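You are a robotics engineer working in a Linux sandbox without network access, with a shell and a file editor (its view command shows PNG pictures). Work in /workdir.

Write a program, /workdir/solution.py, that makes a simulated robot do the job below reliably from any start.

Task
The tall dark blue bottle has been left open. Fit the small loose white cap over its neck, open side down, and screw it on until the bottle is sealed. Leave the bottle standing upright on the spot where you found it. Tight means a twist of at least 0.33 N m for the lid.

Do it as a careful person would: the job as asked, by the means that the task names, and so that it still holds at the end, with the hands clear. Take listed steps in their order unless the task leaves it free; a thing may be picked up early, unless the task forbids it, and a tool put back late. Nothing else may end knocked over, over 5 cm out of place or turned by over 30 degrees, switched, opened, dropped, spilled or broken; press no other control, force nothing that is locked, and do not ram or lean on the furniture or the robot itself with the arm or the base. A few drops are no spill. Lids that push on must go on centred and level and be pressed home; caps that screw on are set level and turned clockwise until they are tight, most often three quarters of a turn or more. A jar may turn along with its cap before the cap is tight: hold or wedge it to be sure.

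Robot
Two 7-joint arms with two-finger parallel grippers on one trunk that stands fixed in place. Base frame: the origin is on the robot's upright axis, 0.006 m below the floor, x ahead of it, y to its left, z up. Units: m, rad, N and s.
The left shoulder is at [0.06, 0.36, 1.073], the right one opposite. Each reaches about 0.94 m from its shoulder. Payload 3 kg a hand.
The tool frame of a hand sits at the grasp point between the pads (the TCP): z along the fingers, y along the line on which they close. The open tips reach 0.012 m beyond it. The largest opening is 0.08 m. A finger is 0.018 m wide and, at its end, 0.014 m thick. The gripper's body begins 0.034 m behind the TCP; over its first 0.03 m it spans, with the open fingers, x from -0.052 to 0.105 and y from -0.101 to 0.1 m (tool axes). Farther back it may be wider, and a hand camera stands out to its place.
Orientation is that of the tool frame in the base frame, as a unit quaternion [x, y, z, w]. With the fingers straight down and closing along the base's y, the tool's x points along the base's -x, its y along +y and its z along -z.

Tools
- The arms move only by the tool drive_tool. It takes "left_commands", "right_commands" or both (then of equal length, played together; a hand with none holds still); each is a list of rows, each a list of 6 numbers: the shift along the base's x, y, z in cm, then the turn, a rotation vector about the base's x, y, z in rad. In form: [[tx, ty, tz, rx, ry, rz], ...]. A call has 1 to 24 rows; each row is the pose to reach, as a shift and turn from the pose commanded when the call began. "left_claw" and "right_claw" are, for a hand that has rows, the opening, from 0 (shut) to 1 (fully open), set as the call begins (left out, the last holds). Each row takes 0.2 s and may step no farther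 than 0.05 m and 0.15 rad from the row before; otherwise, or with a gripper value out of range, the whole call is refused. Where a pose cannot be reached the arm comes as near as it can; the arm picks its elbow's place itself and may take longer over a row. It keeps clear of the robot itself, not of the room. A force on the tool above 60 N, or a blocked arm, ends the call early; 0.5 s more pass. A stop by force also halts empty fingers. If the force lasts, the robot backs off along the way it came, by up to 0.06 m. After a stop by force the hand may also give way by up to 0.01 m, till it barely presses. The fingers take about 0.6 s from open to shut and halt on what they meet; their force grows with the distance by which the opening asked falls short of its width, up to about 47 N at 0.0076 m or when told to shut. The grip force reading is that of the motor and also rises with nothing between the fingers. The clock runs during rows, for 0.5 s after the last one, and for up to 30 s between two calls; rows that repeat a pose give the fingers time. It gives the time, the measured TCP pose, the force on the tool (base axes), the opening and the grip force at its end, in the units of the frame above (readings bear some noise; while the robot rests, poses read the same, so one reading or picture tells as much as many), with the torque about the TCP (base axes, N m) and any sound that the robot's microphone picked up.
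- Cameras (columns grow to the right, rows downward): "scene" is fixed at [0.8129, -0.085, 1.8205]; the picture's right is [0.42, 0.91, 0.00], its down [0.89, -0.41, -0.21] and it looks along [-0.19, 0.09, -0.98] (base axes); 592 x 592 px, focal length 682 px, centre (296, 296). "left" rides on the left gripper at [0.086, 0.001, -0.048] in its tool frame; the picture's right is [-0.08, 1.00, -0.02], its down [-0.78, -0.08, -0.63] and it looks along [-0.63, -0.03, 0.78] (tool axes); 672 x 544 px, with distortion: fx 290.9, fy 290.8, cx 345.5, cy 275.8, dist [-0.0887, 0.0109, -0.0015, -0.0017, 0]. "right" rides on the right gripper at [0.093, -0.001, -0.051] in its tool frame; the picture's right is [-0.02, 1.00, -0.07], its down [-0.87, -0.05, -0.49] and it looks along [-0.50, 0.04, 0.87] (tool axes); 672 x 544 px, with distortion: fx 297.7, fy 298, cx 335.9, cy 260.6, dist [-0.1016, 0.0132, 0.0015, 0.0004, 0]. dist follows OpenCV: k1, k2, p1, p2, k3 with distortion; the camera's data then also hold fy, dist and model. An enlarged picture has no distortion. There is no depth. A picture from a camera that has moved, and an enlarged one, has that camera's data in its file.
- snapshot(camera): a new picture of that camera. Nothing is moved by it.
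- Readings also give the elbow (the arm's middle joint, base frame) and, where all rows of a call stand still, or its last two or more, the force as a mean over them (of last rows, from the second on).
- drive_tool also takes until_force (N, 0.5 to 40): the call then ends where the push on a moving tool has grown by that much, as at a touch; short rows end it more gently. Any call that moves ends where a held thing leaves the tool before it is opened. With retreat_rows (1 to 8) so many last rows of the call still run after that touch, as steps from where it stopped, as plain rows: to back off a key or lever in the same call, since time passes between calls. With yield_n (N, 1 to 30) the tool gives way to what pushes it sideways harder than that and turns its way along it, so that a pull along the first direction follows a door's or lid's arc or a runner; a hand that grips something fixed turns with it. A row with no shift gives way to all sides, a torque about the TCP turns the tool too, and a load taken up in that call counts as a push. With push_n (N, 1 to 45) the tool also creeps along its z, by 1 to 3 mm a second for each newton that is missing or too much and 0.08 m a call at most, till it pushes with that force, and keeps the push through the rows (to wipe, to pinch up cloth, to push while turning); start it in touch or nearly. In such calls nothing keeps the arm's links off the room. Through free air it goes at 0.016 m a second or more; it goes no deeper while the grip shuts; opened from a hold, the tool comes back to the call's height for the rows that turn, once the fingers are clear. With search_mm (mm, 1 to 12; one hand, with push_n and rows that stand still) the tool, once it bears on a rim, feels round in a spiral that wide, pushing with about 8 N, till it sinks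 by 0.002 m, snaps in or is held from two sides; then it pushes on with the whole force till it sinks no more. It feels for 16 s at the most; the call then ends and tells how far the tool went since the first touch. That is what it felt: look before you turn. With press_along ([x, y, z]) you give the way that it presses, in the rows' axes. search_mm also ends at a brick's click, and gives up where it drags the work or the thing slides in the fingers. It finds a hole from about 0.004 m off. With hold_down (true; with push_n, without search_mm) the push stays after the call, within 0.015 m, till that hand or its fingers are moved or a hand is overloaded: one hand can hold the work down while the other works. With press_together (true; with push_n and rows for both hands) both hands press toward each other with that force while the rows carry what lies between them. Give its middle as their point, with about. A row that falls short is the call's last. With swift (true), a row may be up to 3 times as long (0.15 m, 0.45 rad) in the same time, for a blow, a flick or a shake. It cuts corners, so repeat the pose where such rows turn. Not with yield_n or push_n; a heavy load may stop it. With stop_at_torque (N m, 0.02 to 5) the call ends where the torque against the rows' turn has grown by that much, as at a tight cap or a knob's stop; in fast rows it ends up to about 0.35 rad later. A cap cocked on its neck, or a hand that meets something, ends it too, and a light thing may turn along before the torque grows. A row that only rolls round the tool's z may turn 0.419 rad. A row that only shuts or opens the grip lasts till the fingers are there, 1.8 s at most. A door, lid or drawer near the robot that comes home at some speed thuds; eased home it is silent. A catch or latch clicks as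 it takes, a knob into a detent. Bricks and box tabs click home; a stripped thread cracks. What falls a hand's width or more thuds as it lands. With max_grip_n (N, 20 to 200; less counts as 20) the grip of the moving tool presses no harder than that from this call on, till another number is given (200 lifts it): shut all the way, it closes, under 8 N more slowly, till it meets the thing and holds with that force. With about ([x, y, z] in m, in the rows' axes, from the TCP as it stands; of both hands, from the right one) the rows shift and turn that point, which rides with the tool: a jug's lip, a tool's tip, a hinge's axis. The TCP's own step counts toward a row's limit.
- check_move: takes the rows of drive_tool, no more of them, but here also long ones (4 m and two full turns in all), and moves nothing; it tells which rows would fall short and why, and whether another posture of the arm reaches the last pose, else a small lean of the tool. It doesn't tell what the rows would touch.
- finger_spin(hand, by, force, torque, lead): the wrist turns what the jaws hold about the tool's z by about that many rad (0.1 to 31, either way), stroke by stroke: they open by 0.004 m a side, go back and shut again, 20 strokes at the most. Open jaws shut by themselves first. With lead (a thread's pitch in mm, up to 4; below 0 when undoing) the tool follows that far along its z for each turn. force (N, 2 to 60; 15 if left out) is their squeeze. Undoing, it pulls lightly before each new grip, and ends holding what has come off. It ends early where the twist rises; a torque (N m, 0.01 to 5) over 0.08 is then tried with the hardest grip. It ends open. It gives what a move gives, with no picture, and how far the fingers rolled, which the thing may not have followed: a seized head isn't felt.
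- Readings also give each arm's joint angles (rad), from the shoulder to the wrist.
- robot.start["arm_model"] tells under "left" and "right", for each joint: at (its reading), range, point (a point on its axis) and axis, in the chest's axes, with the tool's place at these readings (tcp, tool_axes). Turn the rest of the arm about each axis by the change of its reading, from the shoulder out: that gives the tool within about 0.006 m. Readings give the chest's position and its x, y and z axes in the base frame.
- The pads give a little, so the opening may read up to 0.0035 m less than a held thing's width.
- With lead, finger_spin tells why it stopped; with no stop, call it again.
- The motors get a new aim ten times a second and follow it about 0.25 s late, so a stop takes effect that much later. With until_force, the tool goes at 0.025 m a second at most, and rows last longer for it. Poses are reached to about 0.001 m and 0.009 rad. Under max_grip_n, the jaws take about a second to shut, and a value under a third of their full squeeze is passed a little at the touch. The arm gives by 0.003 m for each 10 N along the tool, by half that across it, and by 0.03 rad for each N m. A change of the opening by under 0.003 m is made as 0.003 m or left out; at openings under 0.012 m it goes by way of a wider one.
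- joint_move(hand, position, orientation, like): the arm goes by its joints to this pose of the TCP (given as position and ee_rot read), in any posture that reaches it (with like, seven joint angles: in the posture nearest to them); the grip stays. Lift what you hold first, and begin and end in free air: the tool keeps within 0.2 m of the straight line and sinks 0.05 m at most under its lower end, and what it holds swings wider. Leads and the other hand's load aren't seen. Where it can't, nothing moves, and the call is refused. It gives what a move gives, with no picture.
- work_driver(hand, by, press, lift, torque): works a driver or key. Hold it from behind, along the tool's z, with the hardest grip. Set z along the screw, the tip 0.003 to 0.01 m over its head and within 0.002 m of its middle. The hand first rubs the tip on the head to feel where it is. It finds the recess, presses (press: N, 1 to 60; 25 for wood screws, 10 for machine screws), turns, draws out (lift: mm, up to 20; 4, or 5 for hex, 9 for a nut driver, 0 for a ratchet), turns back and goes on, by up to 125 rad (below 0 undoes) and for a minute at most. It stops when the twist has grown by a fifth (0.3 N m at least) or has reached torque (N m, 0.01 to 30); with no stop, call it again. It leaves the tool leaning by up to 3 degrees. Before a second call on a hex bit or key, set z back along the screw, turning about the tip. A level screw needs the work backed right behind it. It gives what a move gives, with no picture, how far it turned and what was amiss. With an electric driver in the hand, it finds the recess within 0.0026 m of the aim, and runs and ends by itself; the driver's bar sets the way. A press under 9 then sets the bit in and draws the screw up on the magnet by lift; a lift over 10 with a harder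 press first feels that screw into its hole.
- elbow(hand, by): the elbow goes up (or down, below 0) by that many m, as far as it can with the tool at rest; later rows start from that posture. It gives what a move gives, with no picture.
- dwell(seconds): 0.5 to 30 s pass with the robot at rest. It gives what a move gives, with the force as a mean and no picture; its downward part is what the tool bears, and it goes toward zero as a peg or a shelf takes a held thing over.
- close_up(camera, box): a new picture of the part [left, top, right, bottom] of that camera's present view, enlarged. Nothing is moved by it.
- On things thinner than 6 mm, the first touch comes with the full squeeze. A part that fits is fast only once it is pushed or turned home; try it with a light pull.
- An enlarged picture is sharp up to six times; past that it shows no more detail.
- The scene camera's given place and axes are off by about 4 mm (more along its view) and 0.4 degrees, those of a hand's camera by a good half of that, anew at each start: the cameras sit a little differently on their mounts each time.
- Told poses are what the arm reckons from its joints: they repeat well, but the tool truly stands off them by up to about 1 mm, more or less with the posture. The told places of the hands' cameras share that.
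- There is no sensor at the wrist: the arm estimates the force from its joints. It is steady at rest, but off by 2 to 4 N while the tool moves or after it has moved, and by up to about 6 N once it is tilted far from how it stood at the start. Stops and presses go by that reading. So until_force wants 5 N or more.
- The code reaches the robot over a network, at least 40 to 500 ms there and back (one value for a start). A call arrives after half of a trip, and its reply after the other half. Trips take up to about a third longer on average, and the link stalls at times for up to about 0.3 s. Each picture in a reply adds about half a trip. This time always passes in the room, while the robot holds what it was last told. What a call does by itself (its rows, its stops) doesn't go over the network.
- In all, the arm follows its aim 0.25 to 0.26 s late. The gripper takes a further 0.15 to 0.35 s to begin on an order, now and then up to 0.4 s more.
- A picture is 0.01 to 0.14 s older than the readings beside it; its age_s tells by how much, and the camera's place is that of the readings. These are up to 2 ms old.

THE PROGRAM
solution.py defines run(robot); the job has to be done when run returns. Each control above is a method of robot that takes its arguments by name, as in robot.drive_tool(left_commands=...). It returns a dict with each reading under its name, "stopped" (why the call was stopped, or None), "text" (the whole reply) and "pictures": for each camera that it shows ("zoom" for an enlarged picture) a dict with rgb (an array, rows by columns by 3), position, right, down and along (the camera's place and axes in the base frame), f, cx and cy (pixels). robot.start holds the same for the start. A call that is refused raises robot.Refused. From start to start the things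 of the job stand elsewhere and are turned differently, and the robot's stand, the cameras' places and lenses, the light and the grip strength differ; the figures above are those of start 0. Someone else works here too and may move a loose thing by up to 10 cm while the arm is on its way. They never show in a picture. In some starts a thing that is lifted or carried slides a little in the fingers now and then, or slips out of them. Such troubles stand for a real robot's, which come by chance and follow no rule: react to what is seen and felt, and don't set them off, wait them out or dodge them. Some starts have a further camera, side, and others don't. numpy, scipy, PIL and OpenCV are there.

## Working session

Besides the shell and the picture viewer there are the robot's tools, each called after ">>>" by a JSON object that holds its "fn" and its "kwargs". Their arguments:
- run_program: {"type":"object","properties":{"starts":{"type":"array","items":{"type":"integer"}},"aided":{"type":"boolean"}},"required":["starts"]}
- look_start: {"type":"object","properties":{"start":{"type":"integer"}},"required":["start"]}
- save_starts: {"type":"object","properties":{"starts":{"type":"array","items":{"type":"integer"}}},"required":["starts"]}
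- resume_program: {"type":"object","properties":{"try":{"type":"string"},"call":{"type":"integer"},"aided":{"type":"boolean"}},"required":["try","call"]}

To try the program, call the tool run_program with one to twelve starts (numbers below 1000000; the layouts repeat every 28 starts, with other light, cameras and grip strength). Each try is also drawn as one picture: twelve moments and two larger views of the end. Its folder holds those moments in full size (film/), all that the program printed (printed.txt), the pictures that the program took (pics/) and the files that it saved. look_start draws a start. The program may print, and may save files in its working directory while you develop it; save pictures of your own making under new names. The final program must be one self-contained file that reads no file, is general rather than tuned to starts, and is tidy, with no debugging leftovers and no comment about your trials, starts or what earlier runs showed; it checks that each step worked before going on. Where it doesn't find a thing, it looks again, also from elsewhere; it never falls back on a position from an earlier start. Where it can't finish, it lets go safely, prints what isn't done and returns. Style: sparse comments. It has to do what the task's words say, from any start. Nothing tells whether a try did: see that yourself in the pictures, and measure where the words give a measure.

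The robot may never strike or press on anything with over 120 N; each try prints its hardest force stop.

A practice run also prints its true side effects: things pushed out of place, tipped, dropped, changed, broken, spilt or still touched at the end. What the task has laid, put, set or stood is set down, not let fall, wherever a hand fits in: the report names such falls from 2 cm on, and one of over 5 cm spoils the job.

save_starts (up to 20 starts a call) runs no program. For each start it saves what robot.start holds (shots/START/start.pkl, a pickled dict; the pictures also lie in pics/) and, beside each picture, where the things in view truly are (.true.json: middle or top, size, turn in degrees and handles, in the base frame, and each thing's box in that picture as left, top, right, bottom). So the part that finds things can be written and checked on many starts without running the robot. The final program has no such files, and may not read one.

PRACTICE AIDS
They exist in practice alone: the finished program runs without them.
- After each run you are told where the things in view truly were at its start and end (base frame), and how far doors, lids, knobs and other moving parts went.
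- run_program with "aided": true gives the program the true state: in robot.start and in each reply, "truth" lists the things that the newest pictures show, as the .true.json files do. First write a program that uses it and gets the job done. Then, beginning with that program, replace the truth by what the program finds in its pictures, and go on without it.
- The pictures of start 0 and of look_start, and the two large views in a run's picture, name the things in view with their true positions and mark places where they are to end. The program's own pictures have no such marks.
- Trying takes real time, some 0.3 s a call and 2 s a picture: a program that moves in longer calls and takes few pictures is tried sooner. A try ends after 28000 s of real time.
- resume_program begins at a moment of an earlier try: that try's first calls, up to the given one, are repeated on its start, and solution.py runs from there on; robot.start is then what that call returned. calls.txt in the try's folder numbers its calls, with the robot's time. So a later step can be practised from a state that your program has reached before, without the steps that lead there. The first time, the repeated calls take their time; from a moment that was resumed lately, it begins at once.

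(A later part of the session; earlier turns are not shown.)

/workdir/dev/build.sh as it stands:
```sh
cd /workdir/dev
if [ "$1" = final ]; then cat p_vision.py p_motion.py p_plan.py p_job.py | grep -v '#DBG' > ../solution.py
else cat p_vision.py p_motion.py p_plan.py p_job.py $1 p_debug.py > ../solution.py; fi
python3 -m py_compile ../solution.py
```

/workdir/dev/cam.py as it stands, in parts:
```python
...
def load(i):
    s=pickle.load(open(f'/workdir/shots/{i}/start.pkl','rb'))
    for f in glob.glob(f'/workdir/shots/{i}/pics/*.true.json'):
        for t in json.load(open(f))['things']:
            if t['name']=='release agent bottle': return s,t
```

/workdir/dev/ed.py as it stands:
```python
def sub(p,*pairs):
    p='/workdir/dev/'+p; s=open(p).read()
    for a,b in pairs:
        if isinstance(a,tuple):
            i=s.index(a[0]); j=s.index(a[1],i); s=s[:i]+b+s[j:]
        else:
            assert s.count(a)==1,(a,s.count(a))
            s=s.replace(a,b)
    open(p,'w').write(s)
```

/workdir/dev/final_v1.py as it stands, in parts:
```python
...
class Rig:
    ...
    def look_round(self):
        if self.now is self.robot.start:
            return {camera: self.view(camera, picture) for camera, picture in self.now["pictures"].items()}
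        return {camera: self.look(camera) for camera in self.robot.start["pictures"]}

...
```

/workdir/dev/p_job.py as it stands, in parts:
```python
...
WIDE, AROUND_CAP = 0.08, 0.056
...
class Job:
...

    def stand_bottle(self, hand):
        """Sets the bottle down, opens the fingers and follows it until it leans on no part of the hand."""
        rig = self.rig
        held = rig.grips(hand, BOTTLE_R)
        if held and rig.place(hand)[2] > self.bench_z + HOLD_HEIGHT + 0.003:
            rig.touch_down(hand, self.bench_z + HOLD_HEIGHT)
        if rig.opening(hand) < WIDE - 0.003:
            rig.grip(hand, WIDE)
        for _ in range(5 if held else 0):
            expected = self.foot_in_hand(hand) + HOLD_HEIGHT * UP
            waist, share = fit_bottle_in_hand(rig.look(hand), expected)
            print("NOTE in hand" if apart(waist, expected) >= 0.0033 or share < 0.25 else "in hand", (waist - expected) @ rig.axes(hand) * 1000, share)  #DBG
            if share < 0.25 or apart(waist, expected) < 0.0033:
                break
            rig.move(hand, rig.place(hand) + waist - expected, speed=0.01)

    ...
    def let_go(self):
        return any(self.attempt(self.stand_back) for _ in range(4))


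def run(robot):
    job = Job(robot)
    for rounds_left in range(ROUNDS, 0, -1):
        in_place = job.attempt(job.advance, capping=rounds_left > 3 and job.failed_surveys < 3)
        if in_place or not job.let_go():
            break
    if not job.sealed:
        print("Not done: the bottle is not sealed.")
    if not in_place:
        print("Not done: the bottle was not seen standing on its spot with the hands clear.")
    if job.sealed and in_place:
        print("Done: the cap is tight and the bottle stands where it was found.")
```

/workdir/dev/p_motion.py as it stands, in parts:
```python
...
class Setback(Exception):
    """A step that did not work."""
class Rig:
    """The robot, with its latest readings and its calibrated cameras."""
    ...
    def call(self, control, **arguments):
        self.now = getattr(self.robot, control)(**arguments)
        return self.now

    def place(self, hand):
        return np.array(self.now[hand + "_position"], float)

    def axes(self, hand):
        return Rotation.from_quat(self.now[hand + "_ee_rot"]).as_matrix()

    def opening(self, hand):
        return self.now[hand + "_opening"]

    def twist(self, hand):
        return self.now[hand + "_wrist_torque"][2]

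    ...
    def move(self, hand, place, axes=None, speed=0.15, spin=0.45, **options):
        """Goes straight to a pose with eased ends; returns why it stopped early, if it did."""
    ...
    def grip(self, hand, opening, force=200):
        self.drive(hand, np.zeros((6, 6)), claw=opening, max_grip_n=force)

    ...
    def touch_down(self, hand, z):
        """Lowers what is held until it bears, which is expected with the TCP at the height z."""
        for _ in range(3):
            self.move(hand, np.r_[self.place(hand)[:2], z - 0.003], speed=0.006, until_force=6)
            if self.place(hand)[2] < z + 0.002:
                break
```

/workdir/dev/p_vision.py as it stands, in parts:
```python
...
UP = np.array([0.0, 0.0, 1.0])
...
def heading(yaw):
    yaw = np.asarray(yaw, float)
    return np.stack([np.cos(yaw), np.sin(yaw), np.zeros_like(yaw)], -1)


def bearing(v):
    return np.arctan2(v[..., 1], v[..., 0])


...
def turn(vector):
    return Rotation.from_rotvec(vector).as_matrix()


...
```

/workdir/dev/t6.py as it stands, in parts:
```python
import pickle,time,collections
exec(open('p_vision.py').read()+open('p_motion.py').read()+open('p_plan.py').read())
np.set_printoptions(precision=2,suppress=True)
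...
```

View /workdir/dev/a.png

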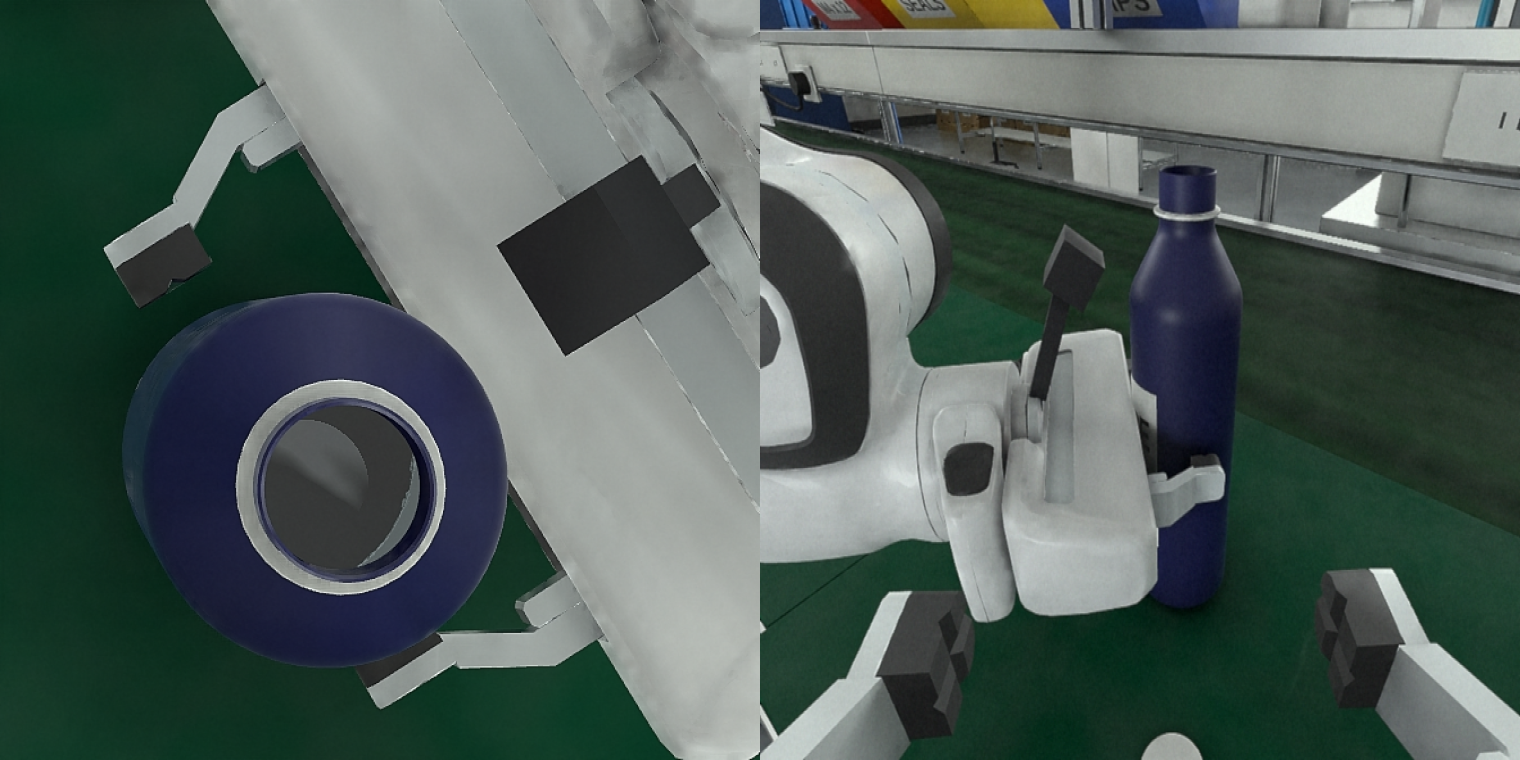

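```bash
cd /workdir; cat > dev/x_free.py <<'EOF'


def run(robot):
    rig = Rig(robot); h = "left"
    def tell(what):
        t = [t for t in robot.snapshot(camera="right")["truth"] if "bottle" in t["name"]][0]
        print("NOTE", what, np.round((np.array(t["centre"]) - rig.place(h)) @ rig.axes(h) * 1000, 1), "tilt", t["tilt"], "yaw", t["yaw"], "o", rig.opening(h), rig.now[h+"_finger_force"], "F", np.round(rig.now[h + "_ft_force"] @ rig.axes(h), 1), "T", np.round(rig.now[h + "_wrist_torque"] @ rig.axes(h), 2))
    tell("start")
    rig.grip(h, WIDE); tell("open")
    for f in (20, 200):
        rig.grip(h, 0, f); tell(f"shut {f}")
        rig.grip(h, WIDE); tell("open")
    A = rig.axes(h); P = rig.place(h)
    rig.move(h, P - 0.008 * A[:, 2], speed=0.01, until_force=15); tell("back 8")
    P = rig.place(h)
    for a in (0.06, -0.06, 0):
        rig.move(h, P, turn(a * A[:, 2]) @ A, spin=0.05, until_force=20); tell(f"roll {a}")
    for a in (0.15, -0.15, 0):
        rig.move(h, P, turn(a * UP) @ A, spin=0.1, until_force=20); tell(f"yaw {a}")
EOF
sh dev/build.sh x_free.py
```

```text
(no output)
```

>>> {"fn": "resume_program", "kwargs": {"try": "035_start208", "call": 18, "aided": true}}

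```text
start 208: the program ran to its end; ended at 73 s after 28 calls; force stops 1, the hardest at 60 N; side effects: thinner bottle is still touched; thinner bottle does not stay where it was left; picture: runs/042_start208/film.png
truly, at the start (base frame, m): release agent bottle middle [0.814, -0.017, 0.868], turned -151.0 degrees
truly, at the end (base frame, m): release agent bottle middle [0.844, 0.027, 0.869], turned -151.0 degrees
NOTE start [ 6.7 -0.9  3.1] tilt 3 yaw -147.0 o 0.0675 48.1 F [ 5.2  1.1 -0.2] T [ 0.12 -0.11 -0.09]
NOTE open [ 6.5 -3.2  0.5] tilt 2 yaw -151.0 o 0.0746 1.1 F [ 2.6 -0.5 -0.6] T [ 0.08 -0.23 -0.02]
NOTE shut 20 [ 6.8 -1.   0.1] tilt 2 yaw -151.0 o 0.0689 19.8 F [ 3.1 -2.5 -2.8] T [ 0.07 -0.43  0.19]
NOTE open [ 6.7 -6.4 -0.3] tilt 3 yaw -151.0 o 0.0797 0.0 F [ 4.1  1.1 -2.1] T [ 0.14 -0.38 -0.13]
NOTE shut 200 [ 6.9 -0.8 -0.1] tilt 2 yaw -151.0 o 0.0687 47.8 F [ 5.  -1.  -1.8] T [ 0.2  -0.45  0.17]
NOTE open [ 6.6 -6.  -0.4] tilt 2 yaw -151.0 o 0.0796 0.1 F [ 4.9  1.3 -2.7] T [ 0.24 -0.33 -0.06]
NOTE back 8 [ 6.7 -5.9 -0.2] tilt 3 yaw -151.0 o 0.0797 0.0 F [3.5 0.9 4.1] T [ 0.21  0.13 -0.  ]
NOTE roll 0.06 [ 6.6 -5.8  0.2] tilt 0 yaw -150.0 o 0.0796 0.1 F [4.  1.8 1.4] T [ 0.25 -0.1  -0.38]
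NOTE roll -0.06 [ 6.5 -6.2 -0.8] tilt 4 yaw -151.0 o 0.0801 0.8 F [ 3.8 -2.7 -0.7] T [ 0.27 -0.21  0.52]
NOTE roll 0 [ 6.6 -6.1  0.5] tilt 2 yaw -151.0 o 0.0801 2.4 F [ 3.9 -5.7 -3. ] T [ 0.02 -0.39  0.51]
NOTE yaw 0.15 [ 6.5 -6.9  0.4] tilt 2 yaw -143.0 o 0.0799 1.3 F [ 5.9 -3.6  0.8] T [ 0.02 -0.32  0.33]
NOTE yaw -0.15 [ 6.5 -6.2 -0.1] tilt 3 yaw -159.0 o 0.0797 0.4 F [ 9.5  0.9 -2.7] T [ 0.44 -0.8   0.14]
NOTE yaw 0 [ 6.5 -5.5  0.2] tilt 2 yaw -151.0 o 0.0796 0.1 F [ 6.5 -1.6 -4.5] T [-0.01 -0.59  0.03]
cpu 1.1
```

>>> {"fn": "resume_program", "kwargs": {"try": "035_start208", "call": 22, "aided": true}}

```text
start 208: the program ran to its end; ended at 81 s after 28 calls; force stops 0; side effects: thinner bottle is still touched; picture: runs/043_start208/film.png
truly, at the start (base frame, m): release agent bottle middle [0.814, -0.017, 0.868], turned -151.0 degrees
truly, at the end (base frame, m): release agent bottle middle [0.842, 0.025, 0.868], turned -151.0 degrees
NOTE start [ 6.6 -6.1  0.3] tilt 3 yaw -151.0 o 0.0796 0.0 F [2.7 1.9 0.4] T [ 0.14 -0.03 -0.2 ]
NOTE open [ 6.6 -6.1  0.3] tilt 3 yaw -151.0 o 0.0796 0.0 F [2.7 2.  0.5] T [ 0.15 -0.02 -0.21]
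NOTE shut 20 [ 5.9 -0.8  0.3] tilt 2 yaw -151.0 o 0.0689 18.5 F [ 2.8 -2.7  0.5] T [ 0.13 -0.09  0.29]
NOTE open [ 6.9 -6.2 -0.4] tilt 3 yaw -151.0 o 0.0799 0.1 F [ 3.2  0.5 -0.3] T [ 0.03 -0.02 -0.16]
NOTE shut 200 [ 6.2 -0.5 -0.5] tilt 2 yaw -151.0 o 0.0689 48.1 F [ 4.  -3.2  1. ] T [ 0.04 -0.04  0.23]
NOTE open [ 6.6 -6.4 -0.5] tilt 2 yaw -151.0 o 0.0797 0.1 F [ 5.3 -1.1  0.7] T [ 0.03 -0.07  0.01]
NOTE back 8 [ 6.7 -6.2  2.3] tilt 3 yaw -149.0 o 0.0797 0.0 F [4.9 0.2 7. ] T [0.14 0.3  0.09]
NOTE roll 0.06 [ 6.6 -6.1  2.5] tilt 0 yaw -147.0 o 0.0796 0.1 F [4.6 2.4 2.2] T [ 0.35  0.06 -0.51]
NOTE roll -0.06 [ 6.7 -5.7  0.4] tilt 3 yaw -150.0 o 0.0801 0.5 F [ 1.6 -2.  -0.6] T [0.42 0.16 0.4 ]
NOTE roll 0 [ 6.7 -6.4  0.1] tilt 2 yaw -151.0 o 0.0801 2.1 F [ 3.7 -4.3 -0.7] T [ 0.24 -0.3   0.32]
NOTE yaw 0.15 [ 6.6 -6.8  0.3] tilt 3 yaw -143.0 o 0.0801 1.1 F [ 4.6 -5.5  1.2] T [-0.13 -0.1   0.31]
NOTE yaw -0.15 [ 6.4 -5.4  0.1] tilt 3 yaw -159.0 o 0.0797 0.1 F [ 5.6  0.2 -2.1] T [ 0.33 -0.3   0.25]
NOTE yaw 0 [ 6.4 -6.4  0.4] tilt 2 yaw -151.0 o 0.0797 0.1 F [ 6.6  0.2 -3. ] T [ 0.24 -0.28  0.17]
cpu 0.8
```

>>> {"fn": "resume_program", "kwargs": {"try": "035_start208", "call": 17, "aided": true}}

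```text
start 208: the program ran to its end; ended at 72 s after 28 calls; force stops 0; side effects: the hand isn't clear of thinner bottle; picture: runs/044_start208/film.png
truly, at the start (base frame, m): release agent bottle middle [0.814, -0.017, 0.868], turned -151.0 degrees
truly, at the end (base frame, m): release agent bottle middle [0.813, -0.017, 0.868], turned -150.0 degrees
NOTE start [11.2 -1.2  3.4] tilt 0 yaw -150.0 o 0.0672 48.0 F [ 1.1 -1.4 -0.5] T [ 0.04 -0.06 -0.01]
NOTE open [9.3 0.4 3.4] tilt 0 yaw -150.0 o 0.0801 0.0 F [ 1.6 -1.  -0.1] T [ 0.05 -0.1  -0.05]
NOTE shut 20 [ 9.  -1.   3.2] tilt 0 yaw -150.0 o 0.0673 19.4 F [ 0.9  1.7 -2.1] T [ 0.11 -0.02 -0.19]
NOTE open [9.  0.4 3.1] tilt 0 yaw -150.0 o 0.0801 0.0 F [ 0.2  0.3 -1.6] T [ 0.19  0.03 -0.07]
NOTE shut 200 [ 8.9 -0.3  3.2] tilt 0 yaw -150.0 o 0.0673 48.0 F [ 3.5  0.7 -1.7] T [ 0.13 -0.06  0.01]
NOTE open [9.5 0.3 3.4] tilt 0 yaw -150.0 o 0.0801 0.1 F [ 1.8 -1.5 -0.2] T [-0.01 -0.07 -0.08]
NOTE back 8 [ 9.6  0.7 11.4] tilt 0 yaw -150.0 o 0.0801 0.1 F [ 1.6 -1.4  1.9] T [ 0.04 -0.06 -0.02]
NOTE roll 0.06 [ 9.6  0.3 11.5] tilt 0 yaw -150.0 o 0.0801 0.1 F [ 3.6  0.8 -0.5] T [ 0.31 -0.28 -0.03]
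NOTE roll -0.06 [ 9.8  1.2 10.9] tilt 0 yaw -150.0 o 0.0801 0.1 F [ 1.4 -0.6 -0.4] T [ 0.18 -0.1  -0.03]
NOTE roll 0 [ 9.  -0.4 11.6] tilt 0 yaw -150.0 o 0.0801 0.1 F [ 3.4 -0.6  0. ] T [ 0.17 -0.41 -0.01]
NOTE yaw 0.15 [ 9.7  3.1 11.1] tilt 0 yaw -150.0 o 0.0801 0.1 F [ 2.2 -0.4  0.1] T [ 0.21 -0.23 -0.03]
NOTE yaw -0.15 [ 9.7 -1.2 10.9] tilt 0 yaw -150.0 o 0.0801 0.2 F [ 0.6 -0.1 -0.9] T [ 0.23 -0.04 -0.03]
NOTE yaw 0 [10.1  0.5 11.8] tilt 0 yaw -150.0 o 0.0801 0.0 F [ 0.9 -1.9 -1.5] T [ 0.04 -0.05 -0.05]
cpu 0.9
```

```bash
cd /workdir; cat > dev/x_drag.py <<'EOF'


def run(robot):
    rig = Rig(robot); h = "left"
    def tell(what):
        t = [t for t in robot.snapshot(camera="right")["truth"] if "bottle" in t["name"]][0]
        off = (np.array(t["centre"]) - rig.place(h)) @ rig.axes(h) * 1000
        print("NOTE", what, np.round(off, 1), "tilt", t["tilt"], "yaw", t["yaw"], "z", rig.place(h)[2], "o", rig.opening(h), "F", np.round(rig.now[h + "_ft_force"] @ rig.axes(h), 1))
        return off, np.array(t["centre"])
    A = rig.axes(h); P = rig.place(h)
    tell("start")
    for f in (20, 200):
        for a in (1.57, -1.57, 0.7, -2.4, 2.4, -0.7):
            rig.grip(h, 0, f)
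            rig.move(h, rig.place(h) - 0.001 * UP, speed=0.01)
            rig.move(h, rig.place(h) + 0.02 * heading(bearing(A[:, 2]) + a), speed=0.025, until_force=12)
            tell(f"drag {f} {a}")
            rig.grip(h, WIDE)
            for _ in range(2):
                off, c = tell("   open")
                if np.hypot(off[1], off[2] - 3.5) < 2.5: break
                rig.move(h, np.r_[c[:2], rig.place(h)[2]] - 0.0035 * A[:, 2], A, speed=0.01)
            else:
                if abs(off[1]) > 5: print("NOTE stuck"); return
EOF
sh dev/build.sh x_drag.py
```

```text
(no output)
```

>>> {"fn": "resume_program", "kwargs": {"try": "035_start208", "call": 16, "aided": true}}

```text
start 208: the program ran to its end; ended at 94 s after 45 calls; force stops 0; side effects: thinner bottle is still touched; picture: runs/045_start208/film.png
truly, at the start (base frame, m): release agent bottle middle [0.814, -0.017, 0.868], turned -151.0 degrees
truly, at the end (base frame, m): release agent bottle middle [0.821, -0.02, 0.87], turned -149.0 degrees
NOTE start [23.7 -0.3  3.7] tilt 0 yaw -151.0 z 0.8443 o 0.0675 F [ 2.7 -2.8 -0.6]
NOTE drag 20 1.57 [23.5 -0.9  4.4] tilt 1 yaw -151.0 z 0.8445 o 0.0677 F [4.7 6.7 0.5]
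NOTE    open [23.5  1.   3.7] tilt 0 yaw -151.0 z 0.8445 o 0.0797 F [1.8 1.  1.1]
NOTE drag 20 -1.57 [22.9 -0.5  3.9] tilt 1 yaw -151.0 z 0.8451 o 0.0677 F [ 3.4 -0.9  0.9]
NOTE    open [22.7 -1.8  4.1] tilt 0 yaw -151.0 z 0.8453 o 0.0796 F [ 2.8 -0.3  0.9]
NOTE drag 20 0.7 [22.2 -1.3  6.4] tilt 7 yaw -149.0 z 0.8477 o 0.0677 F [ 2.6 -0.4  0.3]
NOTE    open [21.2  0.9  1.9] tilt 5 yaw -149.0 z 0.8478 o 0.0797 F [ 1.8 -0.2 -1. ]
NOTE drag 20 -2.4 [21.3 -0.6  0.1] tilt 1 yaw -149.0 z 0.8467 o 0.0673 F [ 2.7 -4.9  3.9]
NOTE    open [21.8 -2.   2.4] tilt 0 yaw -149.0 z 0.8462 o 0.0801 F [ 1.8 -1.8  0.1]
NOTE drag 20 2.4 [21.  -0.6  1.6] tilt 4 yaw -149.0 z 0.848 o 0.0672 F [ 2.6 -3.2  0.3]
NOTE    open [20.   3.2 10.9] tilt 0 yaw -150.0 z 0.8478 o 0.0801 F [ 1.3 -3.4  1.1]
NOTE    open [20.4 -0.1  3.8] tilt 0 yaw -150.0 z 0.8476 o 0.0801 F [ 2.7 -0.1 -1.1]
NOTE drag 20 -0.7 [19.9 -0.1  5.6] tilt 7 yaw -148.0 z 0.8501 o 0.0672 F [ 8.1 -8.9 -4.2]
NOTE    open [20.2 -2.4  2.2] tilt 6 yaw -148.0 z 0.8498 o 0.0801 F [ 2.7 -1.2 -1.6]
NOTE    open [23.1 -6.   3.2] tilt 6 yaw -148.0 z 0.847 o 0.0801 F [ 3.5 -0.8 -2.7]
NOTE stuck
cpu 1.0
```

```bash
cd /workdir; grep -h "NOTE carry" runs/*/log.txt | cut -c1-110 | sed 's/row [0-9]*//; s/left\|right//' | sort | uniq -c; grep -c "NOTE carry" runs/015*/log.txt runs/030*/log.txt | tr '\n' ' '; cat > dev/x_free.py <<'EOF'


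def run(robot):
    rig = Rig(robot); h = "left"
    def tell(what):
        t = [t for t in robot.snapshot(camera="right")["truth"] if "bottle" in t["name"]][0]
        print("NOTE", what, np.round((np.array(t["centre"]) - rig.place(h)) @ rig.axes(h) * 1000, 1), "tilt", t["tilt"], "yaw", t["yaw"], "o", rig.opening(h), "F", np.round(rig.now[h + "_ft_force"] @ rig.axes(h), 1), "T", np.round(rig.now[h + "_wrist_torque"] @ rig.axes(h), 2), bool(rig.now["stopped"]))
    tell("start")
    A = rig.axes(h); P = rig.place(h)
    rig.move(h, P - 0.006 * UP, speed=0.004, until_force=20); tell("press")
    P = rig.place(h) - 0.002 * UP
    for k, name in ((1, "pitch"), (0, "yaw"), (2, "roll")):
        for a in (0.15, -0.15, 0):
            rig.move(h, P, turn(a * A[:, k] * (2 if k == 0 else 1)) @ A, spin=0.1, until_force=30); tell(f"{name} {a}")
EOF
sh dev/build.sh x_free.py
```

```text
      6 NOTE carry stopped in  ( hand): the force on the tool changed by as much as was asked; the commanded
      5 NOTE carry stopped in  ( hand): the force on the tool changed by as much as was asked; the commanded 
runs/015_start107/log.txt:0 runs/015_start108/log.txt:0 runs/015_start109/log.txt:0 runs/015_start110/log.txt:1 runs/015_start111/log.txt:0 runs/015_start112/log.txt:0 runs/015_start113/log.txt:0 runs/015_start114/log.txt:0 runs/015_start115/log.txt:3 runs/015_start116/log.txt:0 runs/015_start117/log.txt:0 runs/015_start118/log.txt:0 runs/030_start1015/log.txt:0 runs/030_start1019/log.txt:0 runs/030_start1027/log.txt:0 runs/030_start1030/log.txt:0 runs/030_start1077/log.txt:0 runs/030_start1085/log.txt:0 runs/030_start1087/log.txt:1 runs/030_start1109/log.txt:0 runs/030_start1111/log.txt:0 runs/030_start1114/log.txt:0 runs/030_start1118/log.txt:0 
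```

>>> {"fn": "resume_program", "kwargs": {"try": "035_start208", "call": 22, "aided": true}}

```text
start 208: the program ran to its end; ended at 89 s after 25 calls; force stops 0; side effects: thinner bottle is still touched; picture: runs/046_start208/film.png
truly, at the start (base frame, m): release agent bottle middle [0.814, -0.017, 0.868], turned -151.0 degrees
truly, at the end (base frame, m): release agent bottle middle [0.852, 0.025, 0.869], turned -151.0 degrees
NOTE start [ 6.6 -6.1  0.3] tilt 3 yaw -151.0 o 0.0796 F [2.7 1.9 0.4] T [ 0.14 -0.03 -0.2 ] False
NOTE press [ 6.7 -6.6  0.1] tilt 2 yaw -151.0 o 0.0796 F [14.1  2.6 -0.5] T [ 0.18 -0.38 -0.08] False
NOTE pitch 0.15 [ 6.7 -6.   0. ] tilt 6 yaw -151.0 o 0.0796 F [ 24.2   2.9 -12.1] T [ 0.42 -2.18 -0.08] False
NOTE pitch -0.15 [ 6.8 -6.8  2.1] tilt 2 yaw -148.0 o 0.0797 F [16.9 -1.5  7.6] T [0.06 1.21 0.45] False
NOTE pitch 0 [ 6.8 -6.7  2.3] tilt 2 yaw -147.0 o 0.0797 F [16.8 -3.7 15.3] T [-0.27  1.34  0.67] False
NOTE yaw 0.15 [ 6.6 -6.3  2.9] tilt 3 yaw -130.0 o 0.0796 F [22.2 -0.7 12.5] T [-0.29  1.12  0.52] False
NOTE yaw -0.15 [ 6.6 -6.5  0.4] tilt 2 yaw -168.0 o 0.0801 F [ 32.4  -8.  -14.3] T [ 0.6  -0.86  1.34] False
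NOTE yaw 0 [27.   1.9  5. ] tilt 9 yaw -154.0 o 0.0797 F [ 4.6 -2.5 -0.9] T [ 0.11 -0.22  0.12] False
NOTE roll 0.15 [ 8.3 -5.7  1.8] tilt 4 yaw -153.0 o 0.0797 F [ 2.8  0.2 -2.1] T [ 0.42 -0.19  0.03] False
NOTE roll -0.15 [ 9.  -2.6  1.5] tilt 3 yaw -151.0 o 0.0797 F [ 3.1  0.8 -0.9] T [ 0.43 -0.12  0.02] False
NOTE roll 0 [ 9.5 -4.9  1.5] tilt 4 yaw -151.0 o 0.0797 F [ 3.5 -2.1 -1.3] T [ 0.1  -0.2   0.03] False
cpu 1.4
```

>>> {"fn": "resume_program", "kwargs": {"try": "045_start208", "call": 60, "aided": true}}

```text
start 208: the program ran to its end; ended at 137 s after 25 calls; force stops 0; side effects: thinner bottle is still touched; picture: runs/047_start208/film.png
truly, at the start (base frame, m): release agent bottle middle [0.814, -0.017, 0.868], turned -151.0 degrees
truly, at the end (base frame, m): release agent bottle middle [0.817, -0.025, 0.869], turned -150.0 degrees
NOTE start [23.1 -6.   3.3] tilt 6 yaw -148.0 o 0.0801 F [ 3.3 -0.8 -2.6] T [ 0.21 -0.35  0.03] False
NOTE press [29.2 -5.5  3.6] tilt 6 yaw -149.0 o 0.0801 F [ 4.5 -0.8 -3. ] T [ 0.24 -0.37  0.06] False
NOTE pitch 0.15 [29.2 -5.5 13.7] tilt 8 yaw -149.0 o 0.0801 F [ 6.7 -3.2 -3.3] T [-0.   -0.64 -0.01] False
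NOTE pitch -0.15 [30.4 -6.3 -1.6] tilt 5 yaw -149.0 o 0.0801 F [ 2.8 -1.8 -1.7] T [ 0.06 -0.08 -0.07] False
NOTE pitch 0 [30.5 -5.7  3.6] tilt 5 yaw -149.0 o 0.0801 F [ 3.8 -2.2 -1.3] T [ 0.12 -0.15 -0.01] False
NOTE yaw 0.15 [31.3 -3.7  4.1] tilt 5 yaw -144.0 o 0.0801 F [ 2.6 -2.5 -1.2] T [ 0.04 -0.28 -0.04] False
NOTE yaw -0.15 [30.5 -3.   5.4] tilt 7 yaw -158.0 o 0.0801 F [ 4.7 -1.  -1.2] T [ 0.14 -0.42  0.1 ] False
NOTE yaw 0 [31.6 -4.2  3.5] tilt 5 yaw -153.0 o 0.0801 F [ 4.3 -2.9  0.3] T [ 0.12 -0.41  0.09] False
NOTE roll 0.15 [29.5 -7.9  3.5] tilt 5 yaw -153.0 o 0.0801 F [ 1.9 -0.6 -1.3] T [ 0.23 -0.27 -0.04] False
NOTE roll -0.15 [29.4  1.6  2.2] tilt 4 yaw -150.0 o 0.0801 F [ 5.3 -2.7 -1.2] T [ 0.24 -0.23  0.01] False
NOTE roll 0 [31.  -4.6  2.9] tilt 4 yaw -150.0 o 0.0801 F [ 2.5 -0.7 -1.5] T [ 0.35 -0.08  0.  ] False
cpu 1.2
```

```bash
cd /workdir; cat > dev/x_drag.py <<'EOF'


FORCE = 200
def run(robot):
    rig = Rig(robot); h = "left"
    def see():
        t = [t for t in robot.snapshot(camera="right")["truth"] if "bottle" in t["name"]][0]
        return (np.array(t["centre"]) - rig.place(h)) @ rig.axes(h) * 1000, np.array(t["centre"]), t["tilt"]
    A = rig.axes(h); P = rig.place(h)
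    rng = np.random.default_rng(1)
    rig.grip(h, WIDE)
    for k in range(24):
        a = a + np.pi if k % 2 else rng.uniform(0, 6.28)
        z = P[2] + (0.0 if k % 4 < 2 else 0.016)
        off, c, tilt = see()
        rig.move(h, np.r_[c[:2], z] - 0.004 * A[:, 2], turn(rng.uniform(-.1, .1) * UP) @ A, speed=0.02)
        rig.grip(h, 0, FORCE)
        rig.move(h, rig.place(h) - 0.001 * UP + 0.022 * heading(bearing(A[:, 2]) + a), speed=0.025, until_force=8)
        o1, _, t1 = see(); F1 = np.round(rig.now[h + "_ft_force"] @ rig.axes(h), 1)
        rig.touch_down(h, z - 0.012)
        F2 = rig.now[h + "_ft_force"][2]; dz = rig.place(h)[2] - z
        rig.grip(h, WIDE)
        for n in range(7):
            off, c, tilt = see()
            if np.hypot(off[1], off[2] - 4.5) < 3.3: break
            rig.move(h, np.r_[c[:2], rig.place(h)[2]] - 0.0045 * A[:, 2], speed=0.01)
        else:
            print("NOTE stuck", k, round(a, 1), off, tilt); return
        print("NOTE", k, round(a % 6.28, 1), np.round(o1, 1), "tilt", t1, F1, "down", F2, round(dz * 1000, 1), "follow", n)
EOF
sh dev/build.sh x_drag.py
```

```text
(no output)
```

>>> {"fn": "resume_program", "kwargs": {"try": "035_start208", "call": 16, "aided": true}}

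```text
start 208: the program ran to its end; ended at 405 s after 260 calls; force stops 0; side effects: the hand isn't clear of thinner bottle; picture: runs/048_start208/film.png
truly, at the start (base frame, m): release agent bottle middle [0.814, -0.017, 0.868], turned -151.0 degrees
truly, at the end (base frame, m): release agent bottle middle [0.787, 0.006, 0.868], turned -147.0 degrees
NOTE 0 3.2 [23.2 -1.2  3.6] tilt 3 [ 3.3 -0.6  3.2] down 3.6 1.3 follow 1
NOTE 1 0.1 [23.5 -0.2  5. ] tilt 2 [5.1 0.4 0.7] down 3.3 0.1 follow 1
NOTE 2 6.0 [ 6.6 -0.9  3.8] tilt 4 [ 5.  -2.8 -1.1] down 2.7 2.0 follow 1
NOTE 3 2.8 [ 7.8 -0.3  4.9] tilt 0 [ 3.1 -1.6 -2.7] down 2.9 -0.1 follow 0
NOTE 4 5.2 [23.7 -0.6  3.6] tilt 0 [3.2 1.7 2. ] down 1.5 -0.1 follow 0
NOTE 5 2.1 [23.6 -0.3  4.1] tilt 0 [ 4.1 -3.2 -3. ] down 2.7 0.1 follow 0
NOTE 6 0.2 [ 6.9 -0.2  4. ] tilt 5 [ 7.9 -0.3  0.9] down 2.3 1.7 follow 2
NOTE 7 3.3 [ 7.5 -0.5  3.6] tilt 0 [ 2.5  0.9 -1.1] down 2.0 0.0 follow 0
NOTE 8 2.1 [23.5 -0.8  3.6] tilt 0 [ 3.8 -4.5 -2.1] down 3.1 -0.1 follow 0
NOTE 9 5.2 [23.7  0.3  4.4] tilt 0 [ 3.1 -1.   1.7] down 1.5 -0.2 follow 0
NOTE 10 2.8 [ 6.7 -0.2  3.9] tilt 5 [ 7.  -0.3  0.2] down 3.2 1.8 follow 1
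NOTE 11 6.0 [ 6.9 -0.5  3.6] tilt 3 [ 6.1 -0.4 -0. ] down 2.9 1.7 follow 1
NOTE 12 1.3 [23.6 -1.   5.1] tilt 0 [ 3.2  4.1 -0.2] down 2.8 0.1 follow 0
NOTE 13 4.4 [23.7 -0.6  4. ] tilt 0 [ 4.  -7.4  0.8] down 2.7 -0.2 follow 0
NOTE 14 1.8 [ 7.4 -0.4  3.8] tilt 0 [ 2.2 -5.4  1.5] down 2.6 0.2 follow 0
NOTE 15 4.9 [ 7.4 -0.7  3.9] tilt 0 [ 4.5 -6.9 -2.8] down 2.8 0.1 follow 0
NOTE 16 6.0 [24.  -0.9  5.5] tilt 6 [2.1 0.3 3. ] down 3.6 1.6 follow 0
NOTE 17 2.9 [24.4 -0.9 -0.5] tilt 0 [4.1 1.  5.3] down 3.7 -0.8 follow 1
NOTE 18 1.7 [ 7.3 -0.4  3.9] tilt 0 [ 3.5 -4.3 -2.8] down 3.4 0.3 follow 0
NOTE 19 4.9 [ 7.3 -0.7  3.7] tilt 1 [2.8 2.9 0.2] down 0.9 0.4 follow 0
NOTE 20 3.2 [23.4 -1.1  4.6] tilt 1 [ 2.8 -1.   6.4] down 3.1 0.3 follow 0
NOTE 21 0.1 [23.3 -0.8  4.6] tilt 0 [ 3.1 -1.1  3.3] down 3.0 0.0 follow 0
NOTE 22 4.9 [ 7.8 -0.9  4.9] tilt 0 [3.  2.  0.9] down 1.9 -0.1 follow 0
NOTE 23 1.7 [ 7.7 -0.3  3.8] tilt 0 [ 2.7 -1.6  0.8] down 3.0 -0.1 follow 0
cpu 3.7
```

```bash
cd /workdir; cat > dev/x_free.py <<'EOF'


def run(robot):
    rig = Rig(robot); h = "left"
    def tell(what):
        t = [t for t in robot.snapshot(camera="right")["truth"] if "bottle" in t["name"]][0]
        print("NOTE", what, np.round((np.array(t["centre"]) - rig.place(h)) @ rig.axes(h) * 1000, 1), "z", t["centre"][2], "tilt", t["tilt"], "yaw", t["yaw"], "F", np.round(rig.now[h + "_ft_force"] @ rig.axes(h), 1), "T", np.round(rig.now[h + "_wrist_torque"] @ rig.axes(h), 2), bool(rig.now["stopped"]))
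    rig.grip(h, WIDE)
    tell("start")
    A = rig.axes(h); P = rig.place(h)
    for depth in (0.006, 0.009, 0.012, 0.015):
        for a in (0, -0.3, 0.3, 0):
            rig.move(h, P - depth * UP, turn(a * UP) @ A, speed=0.01, spin=0.2); tell(f"{depth} yaw {a}")
            if rig.now[h + "_ft_force"][2] < 8:
                rig.call("dwell", seconds=1.5); tell("free"); return
EOF
sh dev/build.sh x_free.py
```

```text
(no output)
```

>>> {"fn": "resume_program", "kwargs": {"try": "035_start208", "call": 22, "aided": true}}

```text
start 208: the program ran to its end; ended at 67 s after 19 calls; force stops 1, the hardest at 63 N; side effects: thinner bottle is still touched; picture: runs/049_start208/film.png
truly, at the start (base frame, m): release agent bottle middle [0.814, -0.017, 0.868], turned -151.0 degrees
truly, at the end (base frame, m): release agent bottle middle [0.854, 0.029, 0.868], turned -156.0 degrees
NOTE start [ 6.6 -6.1  0.3] z 0.869 tilt 3 yaw -151.0 F [2.7 2.  0.4] T [ 0.14 -0.01 -0.22] False
NOTE 0.006 yaw 0 [ 6.8 -6.4 -0.3] z 0.869 tilt 2 yaw -151.0 F [13.6  2.9 -3. ] T [ 0.17 -0.34 -0.14] False
NOTE 0.006 yaw -0.3 [ 6.9 -5.5  0.1] z 0.869 tilt 3 yaw -168.0 F [ 25.6   7.  -11.2] T [ 0.53 -1.32 -0.15] False
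NOTE 0.006 yaw 0.3 [ 6.6 -6.7 -0.4] z 0.869 tilt 2 yaw -135.0 F [29.9 -2.5  1.2] T [-0.03 -0.67  0.57] False
NOTE 0.006 yaw 0 [ 6.3 -7.   1.9] z 0.868 tilt 1 yaw -147.0 F [40.3 -2.3 -2.8] T [ 0.3  -0.76  1.22] False
NOTE 0.009 yaw 0 [ 6.3 -6.   0.8] z 0.868 tilt 2 yaw -149.0 F [54.3 -1.9 -7.8] T [ 0.36 -1.08  1.55] False
NOTE 0.009 yaw -0.3 [ 6.2 -6.6  0.3] z 0.868 tilt 2 yaw -156.0 F [ 7.   1.  -1.3] T [ 0.15 -0.46 -0.05] True
NOTE free [ 6.  -6.   0.4] z 0.868 tilt 2 yaw -156.0 F [ 6.9 -0.4 -1. ] T [ 0.12 -0.55  0.07] False
cpu 1.1
```

>>> {"fn": "resume_program", "kwargs": {"try": "035_start208", "call": 18, "aided": true}}

```text
start 208: the program ran to its end; ended at 60 s after 19 calls; force stops 1, the hardest at 65 N; side effects: thinner bottle is still touched; picture: runs/050_start208/film.png
truly, at the start (base frame, m): release agent bottle middle [0.814, -0.017, 0.868], turned -151.0 degrees
truly, at the end (base frame, m): release agent bottle middle [0.853, 0.027, 0.868], turned -153.0 degrees
NOTE start [ 6.6 -5.4 -0. ] z 0.869 tilt 3 yaw -151.0 F [7.7 2.1 0.6] T [ 0.09 -0.14 -0.1 ] False
NOTE 0.006 yaw 0 [ 6.6 -6.1  0.2] z 0.869 tilt 3 yaw -151.0 F [18.6  4.5 -2.5] T [ 0.17 -0.51 -0.12] False
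NOTE 0.006 yaw -0.3 [ 6.9 -5.7  0.2] z 0.869 tilt 3 yaw -168.0 F [ 30.7   9.7 -11.7] T [ 0.46 -1.47 -0.31] False
NOTE 0.006 yaw 0.3 [ 6.7 -6.3 -0.2] z 0.869 tilt 2 yaw -134.0 F [34.8 -3.1  1.7] T [-0.05 -0.75  0.55] False
NOTE 0.006 yaw 0 [ 6.3 -6.5  1. ] z 0.868 tilt 2 yaw -149.0 F [45.8 -2.5 -3.6] T [ 0.28 -1.07  1.23] False
NOTE 0.009 yaw 0 [ 6.3 -6.1 -0.4] z 0.868 tilt 2 yaw -151.0 F [59.6 -1.  -5.6] T [ 0.37 -1.33  1.61] False
NOTE 0.009 yaw -0.3 [ 7.2 -6.3 -0.3] z 0.869 tilt 2 yaw -153.0 F [ 5.6  2.7 -2.9] T [ 0.25 -0.4  -0.06] True
NOTE free [ 6.  -5.5 -0.1] z 0.868 tilt 2 yaw -153.0 F [ 4.5  1.5 -1.5] T [ 0.32 -0.28  0.13] False
cpu 0.7
```

>>> {"fn": "resume_program", "kwargs": {"try": "035_start208", "call": 32, "aided": true}}

```text
start 208: the program ran to its end; ended at 80 s after 19 calls; force stops 1, the hardest at 65 N; side effects: thinner bottle is still touched; picture: runs/051_start208/film.png
truly, at the start (base frame, m): release agent bottle middle [0.814, -0.017, 0.868], turned -151.0 degrees
truly, at the end (base frame, m): release agent bottle middle [0.847, 0.063, 0.868], turned -157.0 degrees
NOTE start [ 6.6 -6.1  0.6] z 0.869 tilt 2 yaw -151.0 F [2.1 2.7 2.5] T [ 0.25 -0.04 -0.11] False
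NOTE 0.006 yaw 0 [ 6.7 -5.8 -0.4] z 0.869 tilt 2 yaw -151.0 F [14.5  5.  -0.3] T [ 0.32 -0.45 -0.07] False
NOTE 0.006 yaw -0.3 [ 6.8 -5.6 -0.2] z 0.869 tilt 3 yaw -168.0 F [ 27.4   5.2 -11.7] T [ 0.44 -1.38 -0.03] False
NOTE 0.006 yaw 0.3 [ 6.  -6.4  0.7] z 0.868 tilt 2 yaw -135.0 F [32.  -3.2  0.9] T [-0.07 -0.49  0.74] False
NOTE 0.006 yaw 0 [ 6.4 -6.2  2.3] z 0.868 tilt 1 yaw -146.0 F [39.9 -3.1 -1.5] T [ 0.12 -0.46  1.22] False
NOTE 0.009 yaw 0 [ 6.3 -6.7  1.6] z 0.868 tilt 1 yaw -148.0 F [54.6 -2.6 -4.4] T [ 0.22 -0.87  1.56] False
NOTE 0.009 yaw -0.3 [ 6.5 -7.2  0.3] z 0.868 tilt 1 yaw -157.0 F [ 5.  -0.7 -1. ] T [ 0.37 -0.32  0.35] True
NOTE free [ 8.1 -5.5  0.7] z 0.868 tilt 0 yaw -157.0 F [ 2.2 -1.4 -0.2] T [ 0.17 -0.24  0.02] False
cpu 0.9
```

```bash
cd /workdir; cat > dev/x_free.py <<'EOF'


def run(robot):
    rig = Rig(robot); h = "left"
    def tell(what):
        t = [t for t in robot.snapshot(camera="right")["truth"] if "bottle" in t["name"]][0]
        print("NOTE", what, np.round((np.array(t["centre"]) - rig.place(h)) @ rig.axes(h) * 1000, 1), "z", t["centre"][2], "tilt", t["tilt"], "yaw", t["yaw"], "F", np.round(rig.now[h + "_ft_force"] @ rig.axes(h), 1), "T", np.round(rig.now[h + "_wrist_torque"] @ rig.axes(h), 2), bool(rig.now["stopped"]))
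    t0 = robot.start["time_s"]
    mode = 0 if t0 < 38 else 1 if t0 < 50 else 2
    rig.grip(h, WIDE)
    tell(f"start mode {mode}")
    A = rig.axes(h); P = rig.place(h)
    for amp in (1, -1, 1.6, -1.6, 2.2, -2.2):
        z = rig.place(h)[2]
        rig.move(h, rig.place(h) - 0.008 * UP, speed=0.005, until_force=max(5, 30 - rig.now[h + "_ft_force"][2])); 
        if rig.place(h)[2] < z - 0.005:
            tell("free"); return
        if mode == 0: rig.move(h, P, turn(0.12 * amp * A[:, 1]) @ A, spin=0.15, until_force=25)
        if mode == 1: rig.move(h, P, turn(0.12 * amp * A[:, 2]) @ A, spin=0.15, until_force=25)
        if mode == 2: rig.move(h, P - 0.012 * amp * A[:, 2], A, speed=0.02, until_force=25)
        tell(f"amp {amp}")
EOF
sh dev/build.sh x_free.py
```

```text
(no output)
```

>>> {"fn": "resume_program", "kwargs": {"try": "035_start208", "call": 18, "aided": true}}

```text
start 208: the program ran to its end; ended at 72 s after 22 calls; force stops 0; side effects: thinner bottle is still touched; picture: runs/052_start208/film.png
truly, at the start (base frame, m): release agent bottle middle [0.814, -0.017, 0.868], turned -151.0 degrees
truly, at the end (base frame, m): release agent bottle middle [0.848, 0.021, 0.868], turned -148.0 degrees
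NOTE start mode 0 [ 6.6 -5.4 -0. ] z 0.869 tilt 3 yaw -151.0 F [7.7 2.1 0.6] T [ 0.09 -0.14 -0.12] False
NOTE amp 1 [ 6.4 -6.1 -0.5] z 0.869 tilt 4 yaw -151.0 F [ 28.5   6.2 -15.4] T [ 0.55 -2.68 -0.12] False
NOTE amp -1 [ 6.  -6.3 -0. ] z 0.869 tilt 5 yaw -151.0 F [ 4.1 -1.6  1.7] T [0.06 0.61 0.07] False
NOTE amp 1.6 [ 6.7 -5.9  0.1] z 0.87 tilt 7 yaw -151.0 F [ 30.5   0.3 -13.9] T [ 0.28 -2.68  0.23] False
NOTE amp -1.6 [ 6.6 -6.2  2.5] z 0.87 tilt 7 yaw -147.0 F [ 6.4 -1.1  2.3] T [0.09 0.41 0.08] False
NOTE amp 2.2 [14.  -1.9  8.7] z 0.868 tilt 2 yaw -149.0 F [ 2.9 -2.5 -1.4] T [-0.04 -0.25  0.05] False
NOTE free [21.6 -1.3 10.1] z 0.868 tilt 2 yaw -148.0 F [ 6.2 -3.  -2.9] T [-0.11 -0.5   0.02] False
cpu 0.9
```

>>> {"fn": "resume_program", "kwargs": {"try": "035_start208", "call": 22, "aided": true}}

```text
start 208: the program ran to its end; ended at 73 s after 19 calls; force stops 0; side effects: thinner bottle is still touched; picture: runs/053_start208/film.png
truly, at the start (base frame, m): release agent bottle middle [0.814, -0.017, 0.868], turned -151.0 degrees
truly, at the end (base frame, m): release agent bottle middle [0.849, 0.023, 0.869], turned -151.0 degrees
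NOTE start mode 1 [ 6.6 -6.1  0.3] z 0.869 tilt 3 yaw -151.0 F [2.7 2.  0.6] T [ 0.15 -0.   -0.21] False
NOTE amp 1 [ 6.5 -6.1  0.1] z 0.868 tilt 1 yaw -152.0 F [15.6  8.9 -1.2] T [ 0.06 -0.42 -1.76] False
NOTE amp -1 [ 7.2 -5.7 -0.2] z 0.87 tilt 6 yaw -151.0 F [26.7  3.2 -3.3] T [ 0.33 -0.47  0.4 ] False
NOTE amp 1.6 [ 6.9 -6.1 -0. ] z 0.87 tilt 7 yaw -152.0 F [ 1.1  0.4 -1.7] T [-0.15 -0.16 -0.48] False
NOTE amp -1.6 [13.5  0.1  1.2] z 0.869 tilt 3 yaw -151.0 F [ 7.  -2.6  0.4] T [ 0.24 -0.31  0.09] False
NOTE free [21.2  2.8  0.6] z 0.869 tilt 4 yaw -151.0 F [ 7.1 -4.4 -1.9] T [ 0.07 -0.28  0.15] False
cpu 0.8
```

>>> {"fn": "resume_program", "kwargs": {"try": "035_start208", "call": 32, "aided": true}}

```text
start 208: the program ran to its end; ended at 86 s after 19 calls; force stops 0; side effects: thinner bottle was pushed out of place; thinner bottle is still touched; picture: runs/054_start208/film.png
truly, at the start (base frame, m): release agent bottle middle [0.814, -0.017, 0.868], turned -151.0 degrees
truly, at the end (base frame, m): release agent bottle middle [0.862, 0.042, 0.87], turned -146.0 degrees
NOTE start mode 2 [ 6.6 -6.1  0.6] z 0.869 tilt 2 yaw -151.0 F [2.1 2.7 2.5] T [ 0.25 -0.04 -0.11] False
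NOTE amp 1 [ 6.4 -6.9  3.2] z 0.869 tilt 3 yaw -147.0 F [14.3  0.8 11.3] T [0.08 0.43 0.1 ] False
NOTE amp -1 [ 6.8 -5.7 -0.7] z 0.869 tilt 2 yaw -150.0 F [ 6.2  1.6 -2. ] T [ 0.32 -0.46 -0.15] True
NOTE amp 1.6 [ 7.3 -6.4  2.7] z 0.87 tilt 6 yaw -147.0 F [16.6 -4.   5.7] T [ 0.1  -0.    0.45] False
NOTE amp -1.6 [ 9.4 -2.7  4.8] z 0.87 tilt 11 yaw -147.0 F [ 4.5  0.7 -1.5] T [ 0.37 -0.33 -0.01] False
NOTE free [17.2 -2.5  7.3] z 0.87 tilt 12 yaw -146.0 F [ 3.9 -0.   0.4] T [ 0.26 -0.29 -0.04] False
cpu 0.8
```

```bash
cd /workdir/dev; cat > /tmp/e.py <<'EOF'
import sys; sys.path.insert(0,'/workdir/dev')
from ed import sub
sub('p_job.py',('''    def stand_bottle(self, hand):
''','''    def loosen_bottle(self, hand):
        """Makes sure that the open hand slides on the standing bottle, and rocks it while a pad clings."""
        rig = self.rig
        place, axes = rig.place(hand), rig.axes(hand)
        for count in range(12):
            before = rig.place(hand)
            rig.move(hand, before - 0.008 * UP, speed=0.006, until_force=np.clip(30 - rig.support(hand), 5, 30))
            if rig.place(hand)[2] < before[2] - 0.005:
                rig.move(hand, place, axes, speed=0.02, spin=0.15)
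                return
            print("NOTE clings", count)  #DBG
            roll = min(0.12 + 0.03 * count, 0.26) * (-1) ** count
            rig.move(hand, place, axes @ turn([0, 0, roll]), spin=0.15, until_force=25)
        rig.move(hand, place, axes, spin=0.15, until_force=25)
        raise Setback("the bottle clings to a finger")

    def stand_bottle(self, hand):
'''),('''        for _ in range(5 if held else 0):
''','''        self.loosen_bottle(hand)
        for _ in range(7 if held else 0):
'''),('''        if in_place or not job.let_go():
''','''        if in_place or not job.let_go() or job.failed_surveys > 4:
'''))
sub('p_motion.py',('''    def twist(self, hand):
''','''    def support(self, hand):
        return self.now[hand + "_ft_force"][2]

    def twist(self, hand):
'''))
EOF
python3 /tmp/e.py; sed -i 's/until_force=np.clip(30 - rig.support(hand), 5, 30))/until_force=max(30 - abs(rig.support(hand)), 5))/' p_job.py
cat > x_caught.py <<'EOF'


_init = Job.__init__
def init(self, robot):
    _init(self, robot)
    self.bench_z = 0.7445; self.home = self.foot = np.array([0.814, -0.017, 0.7445]); self.holds["left"] = "bottle"
    import pickle
    if self.rig.opening("left") > 0.075: self.rig.grip("left", 0)
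    s = FIRST
    self.rig.lenses["left"] = s
    self.let_go()
    print("NOTE", robot.snapshot(camera="right")["truth"])
    raise SystemExit
Job.__init__ = init
EOF
python3 - <<'EOF'
import sys, json, cv2, numpy as np
sys.path.insert(0,'/workdir/dev')
import final_v1 as S
d='/workdir/runs/035_start208/pics/'
print(open('/workdir/dev/x_drop.py').read()[:600])
EOF
```

```text
_sm = Job.sight_mouth
def sight_mouth(self, *a):
    _sm(self, *a)
    self.n = getattr(self, "n", 0) + 1
    hand = [h for h in HANDS if self.holds[h] == "cap"][0]
    if self.n == 2:
        rng = np.random.default_rng(int(self.mouth[0] * 1e6))
        d = heading(rng.uniform(0, 6.28)) * rng.uniform(0.002, 0.005)
        print("NOTE offset", d)
        self.go(hand, self.rig.place(hand) + d)
        self.rig.grip(hand, WIDE)
        raise Setback("injected")
Job.sight_mouth = sight_mouth
ROUNDS = 10
```

>>> {"fn": "save_starts", "kwargs": {"starts": [208]}}

```text
shots/208: start.pkl, pics/000_scene.true.json, pics/000_right.true.json, pics/000_left.true.json
```

```bash
cd /workdir/dev; python3 - <<'EOF'
import sys, pickle, numpy as np
sys.path.insert(0,'/workdir/dev')
import final_v1 as S
class R: start=pickle.load(open('/workdir/shots/208/start.pkl','rb'))
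r=S.Rig(R); r.look_round(); m,g=r.lenses['left']
open('x_caught.py','w').write(f'''

def run(robot):
    self = Job(robot)
    self.bench_z = 0.7445; self.home = self.foot = np.array([0.814, -0.017, 0.7445]); self.holds["left"] = "bottle"
    if self.rig.opening("left") > 0.075: self.rig.grip("left", 0)
    self.rig.lenses["left"] = np.array({m.tolist()}), np.array({g.tolist()})
    self.let_go()
    print("NOTE", robot.snapshot(camera="right")["truth"])
''')
EOF
sh build.sh x_caught.py
```

```text
(no output)
```

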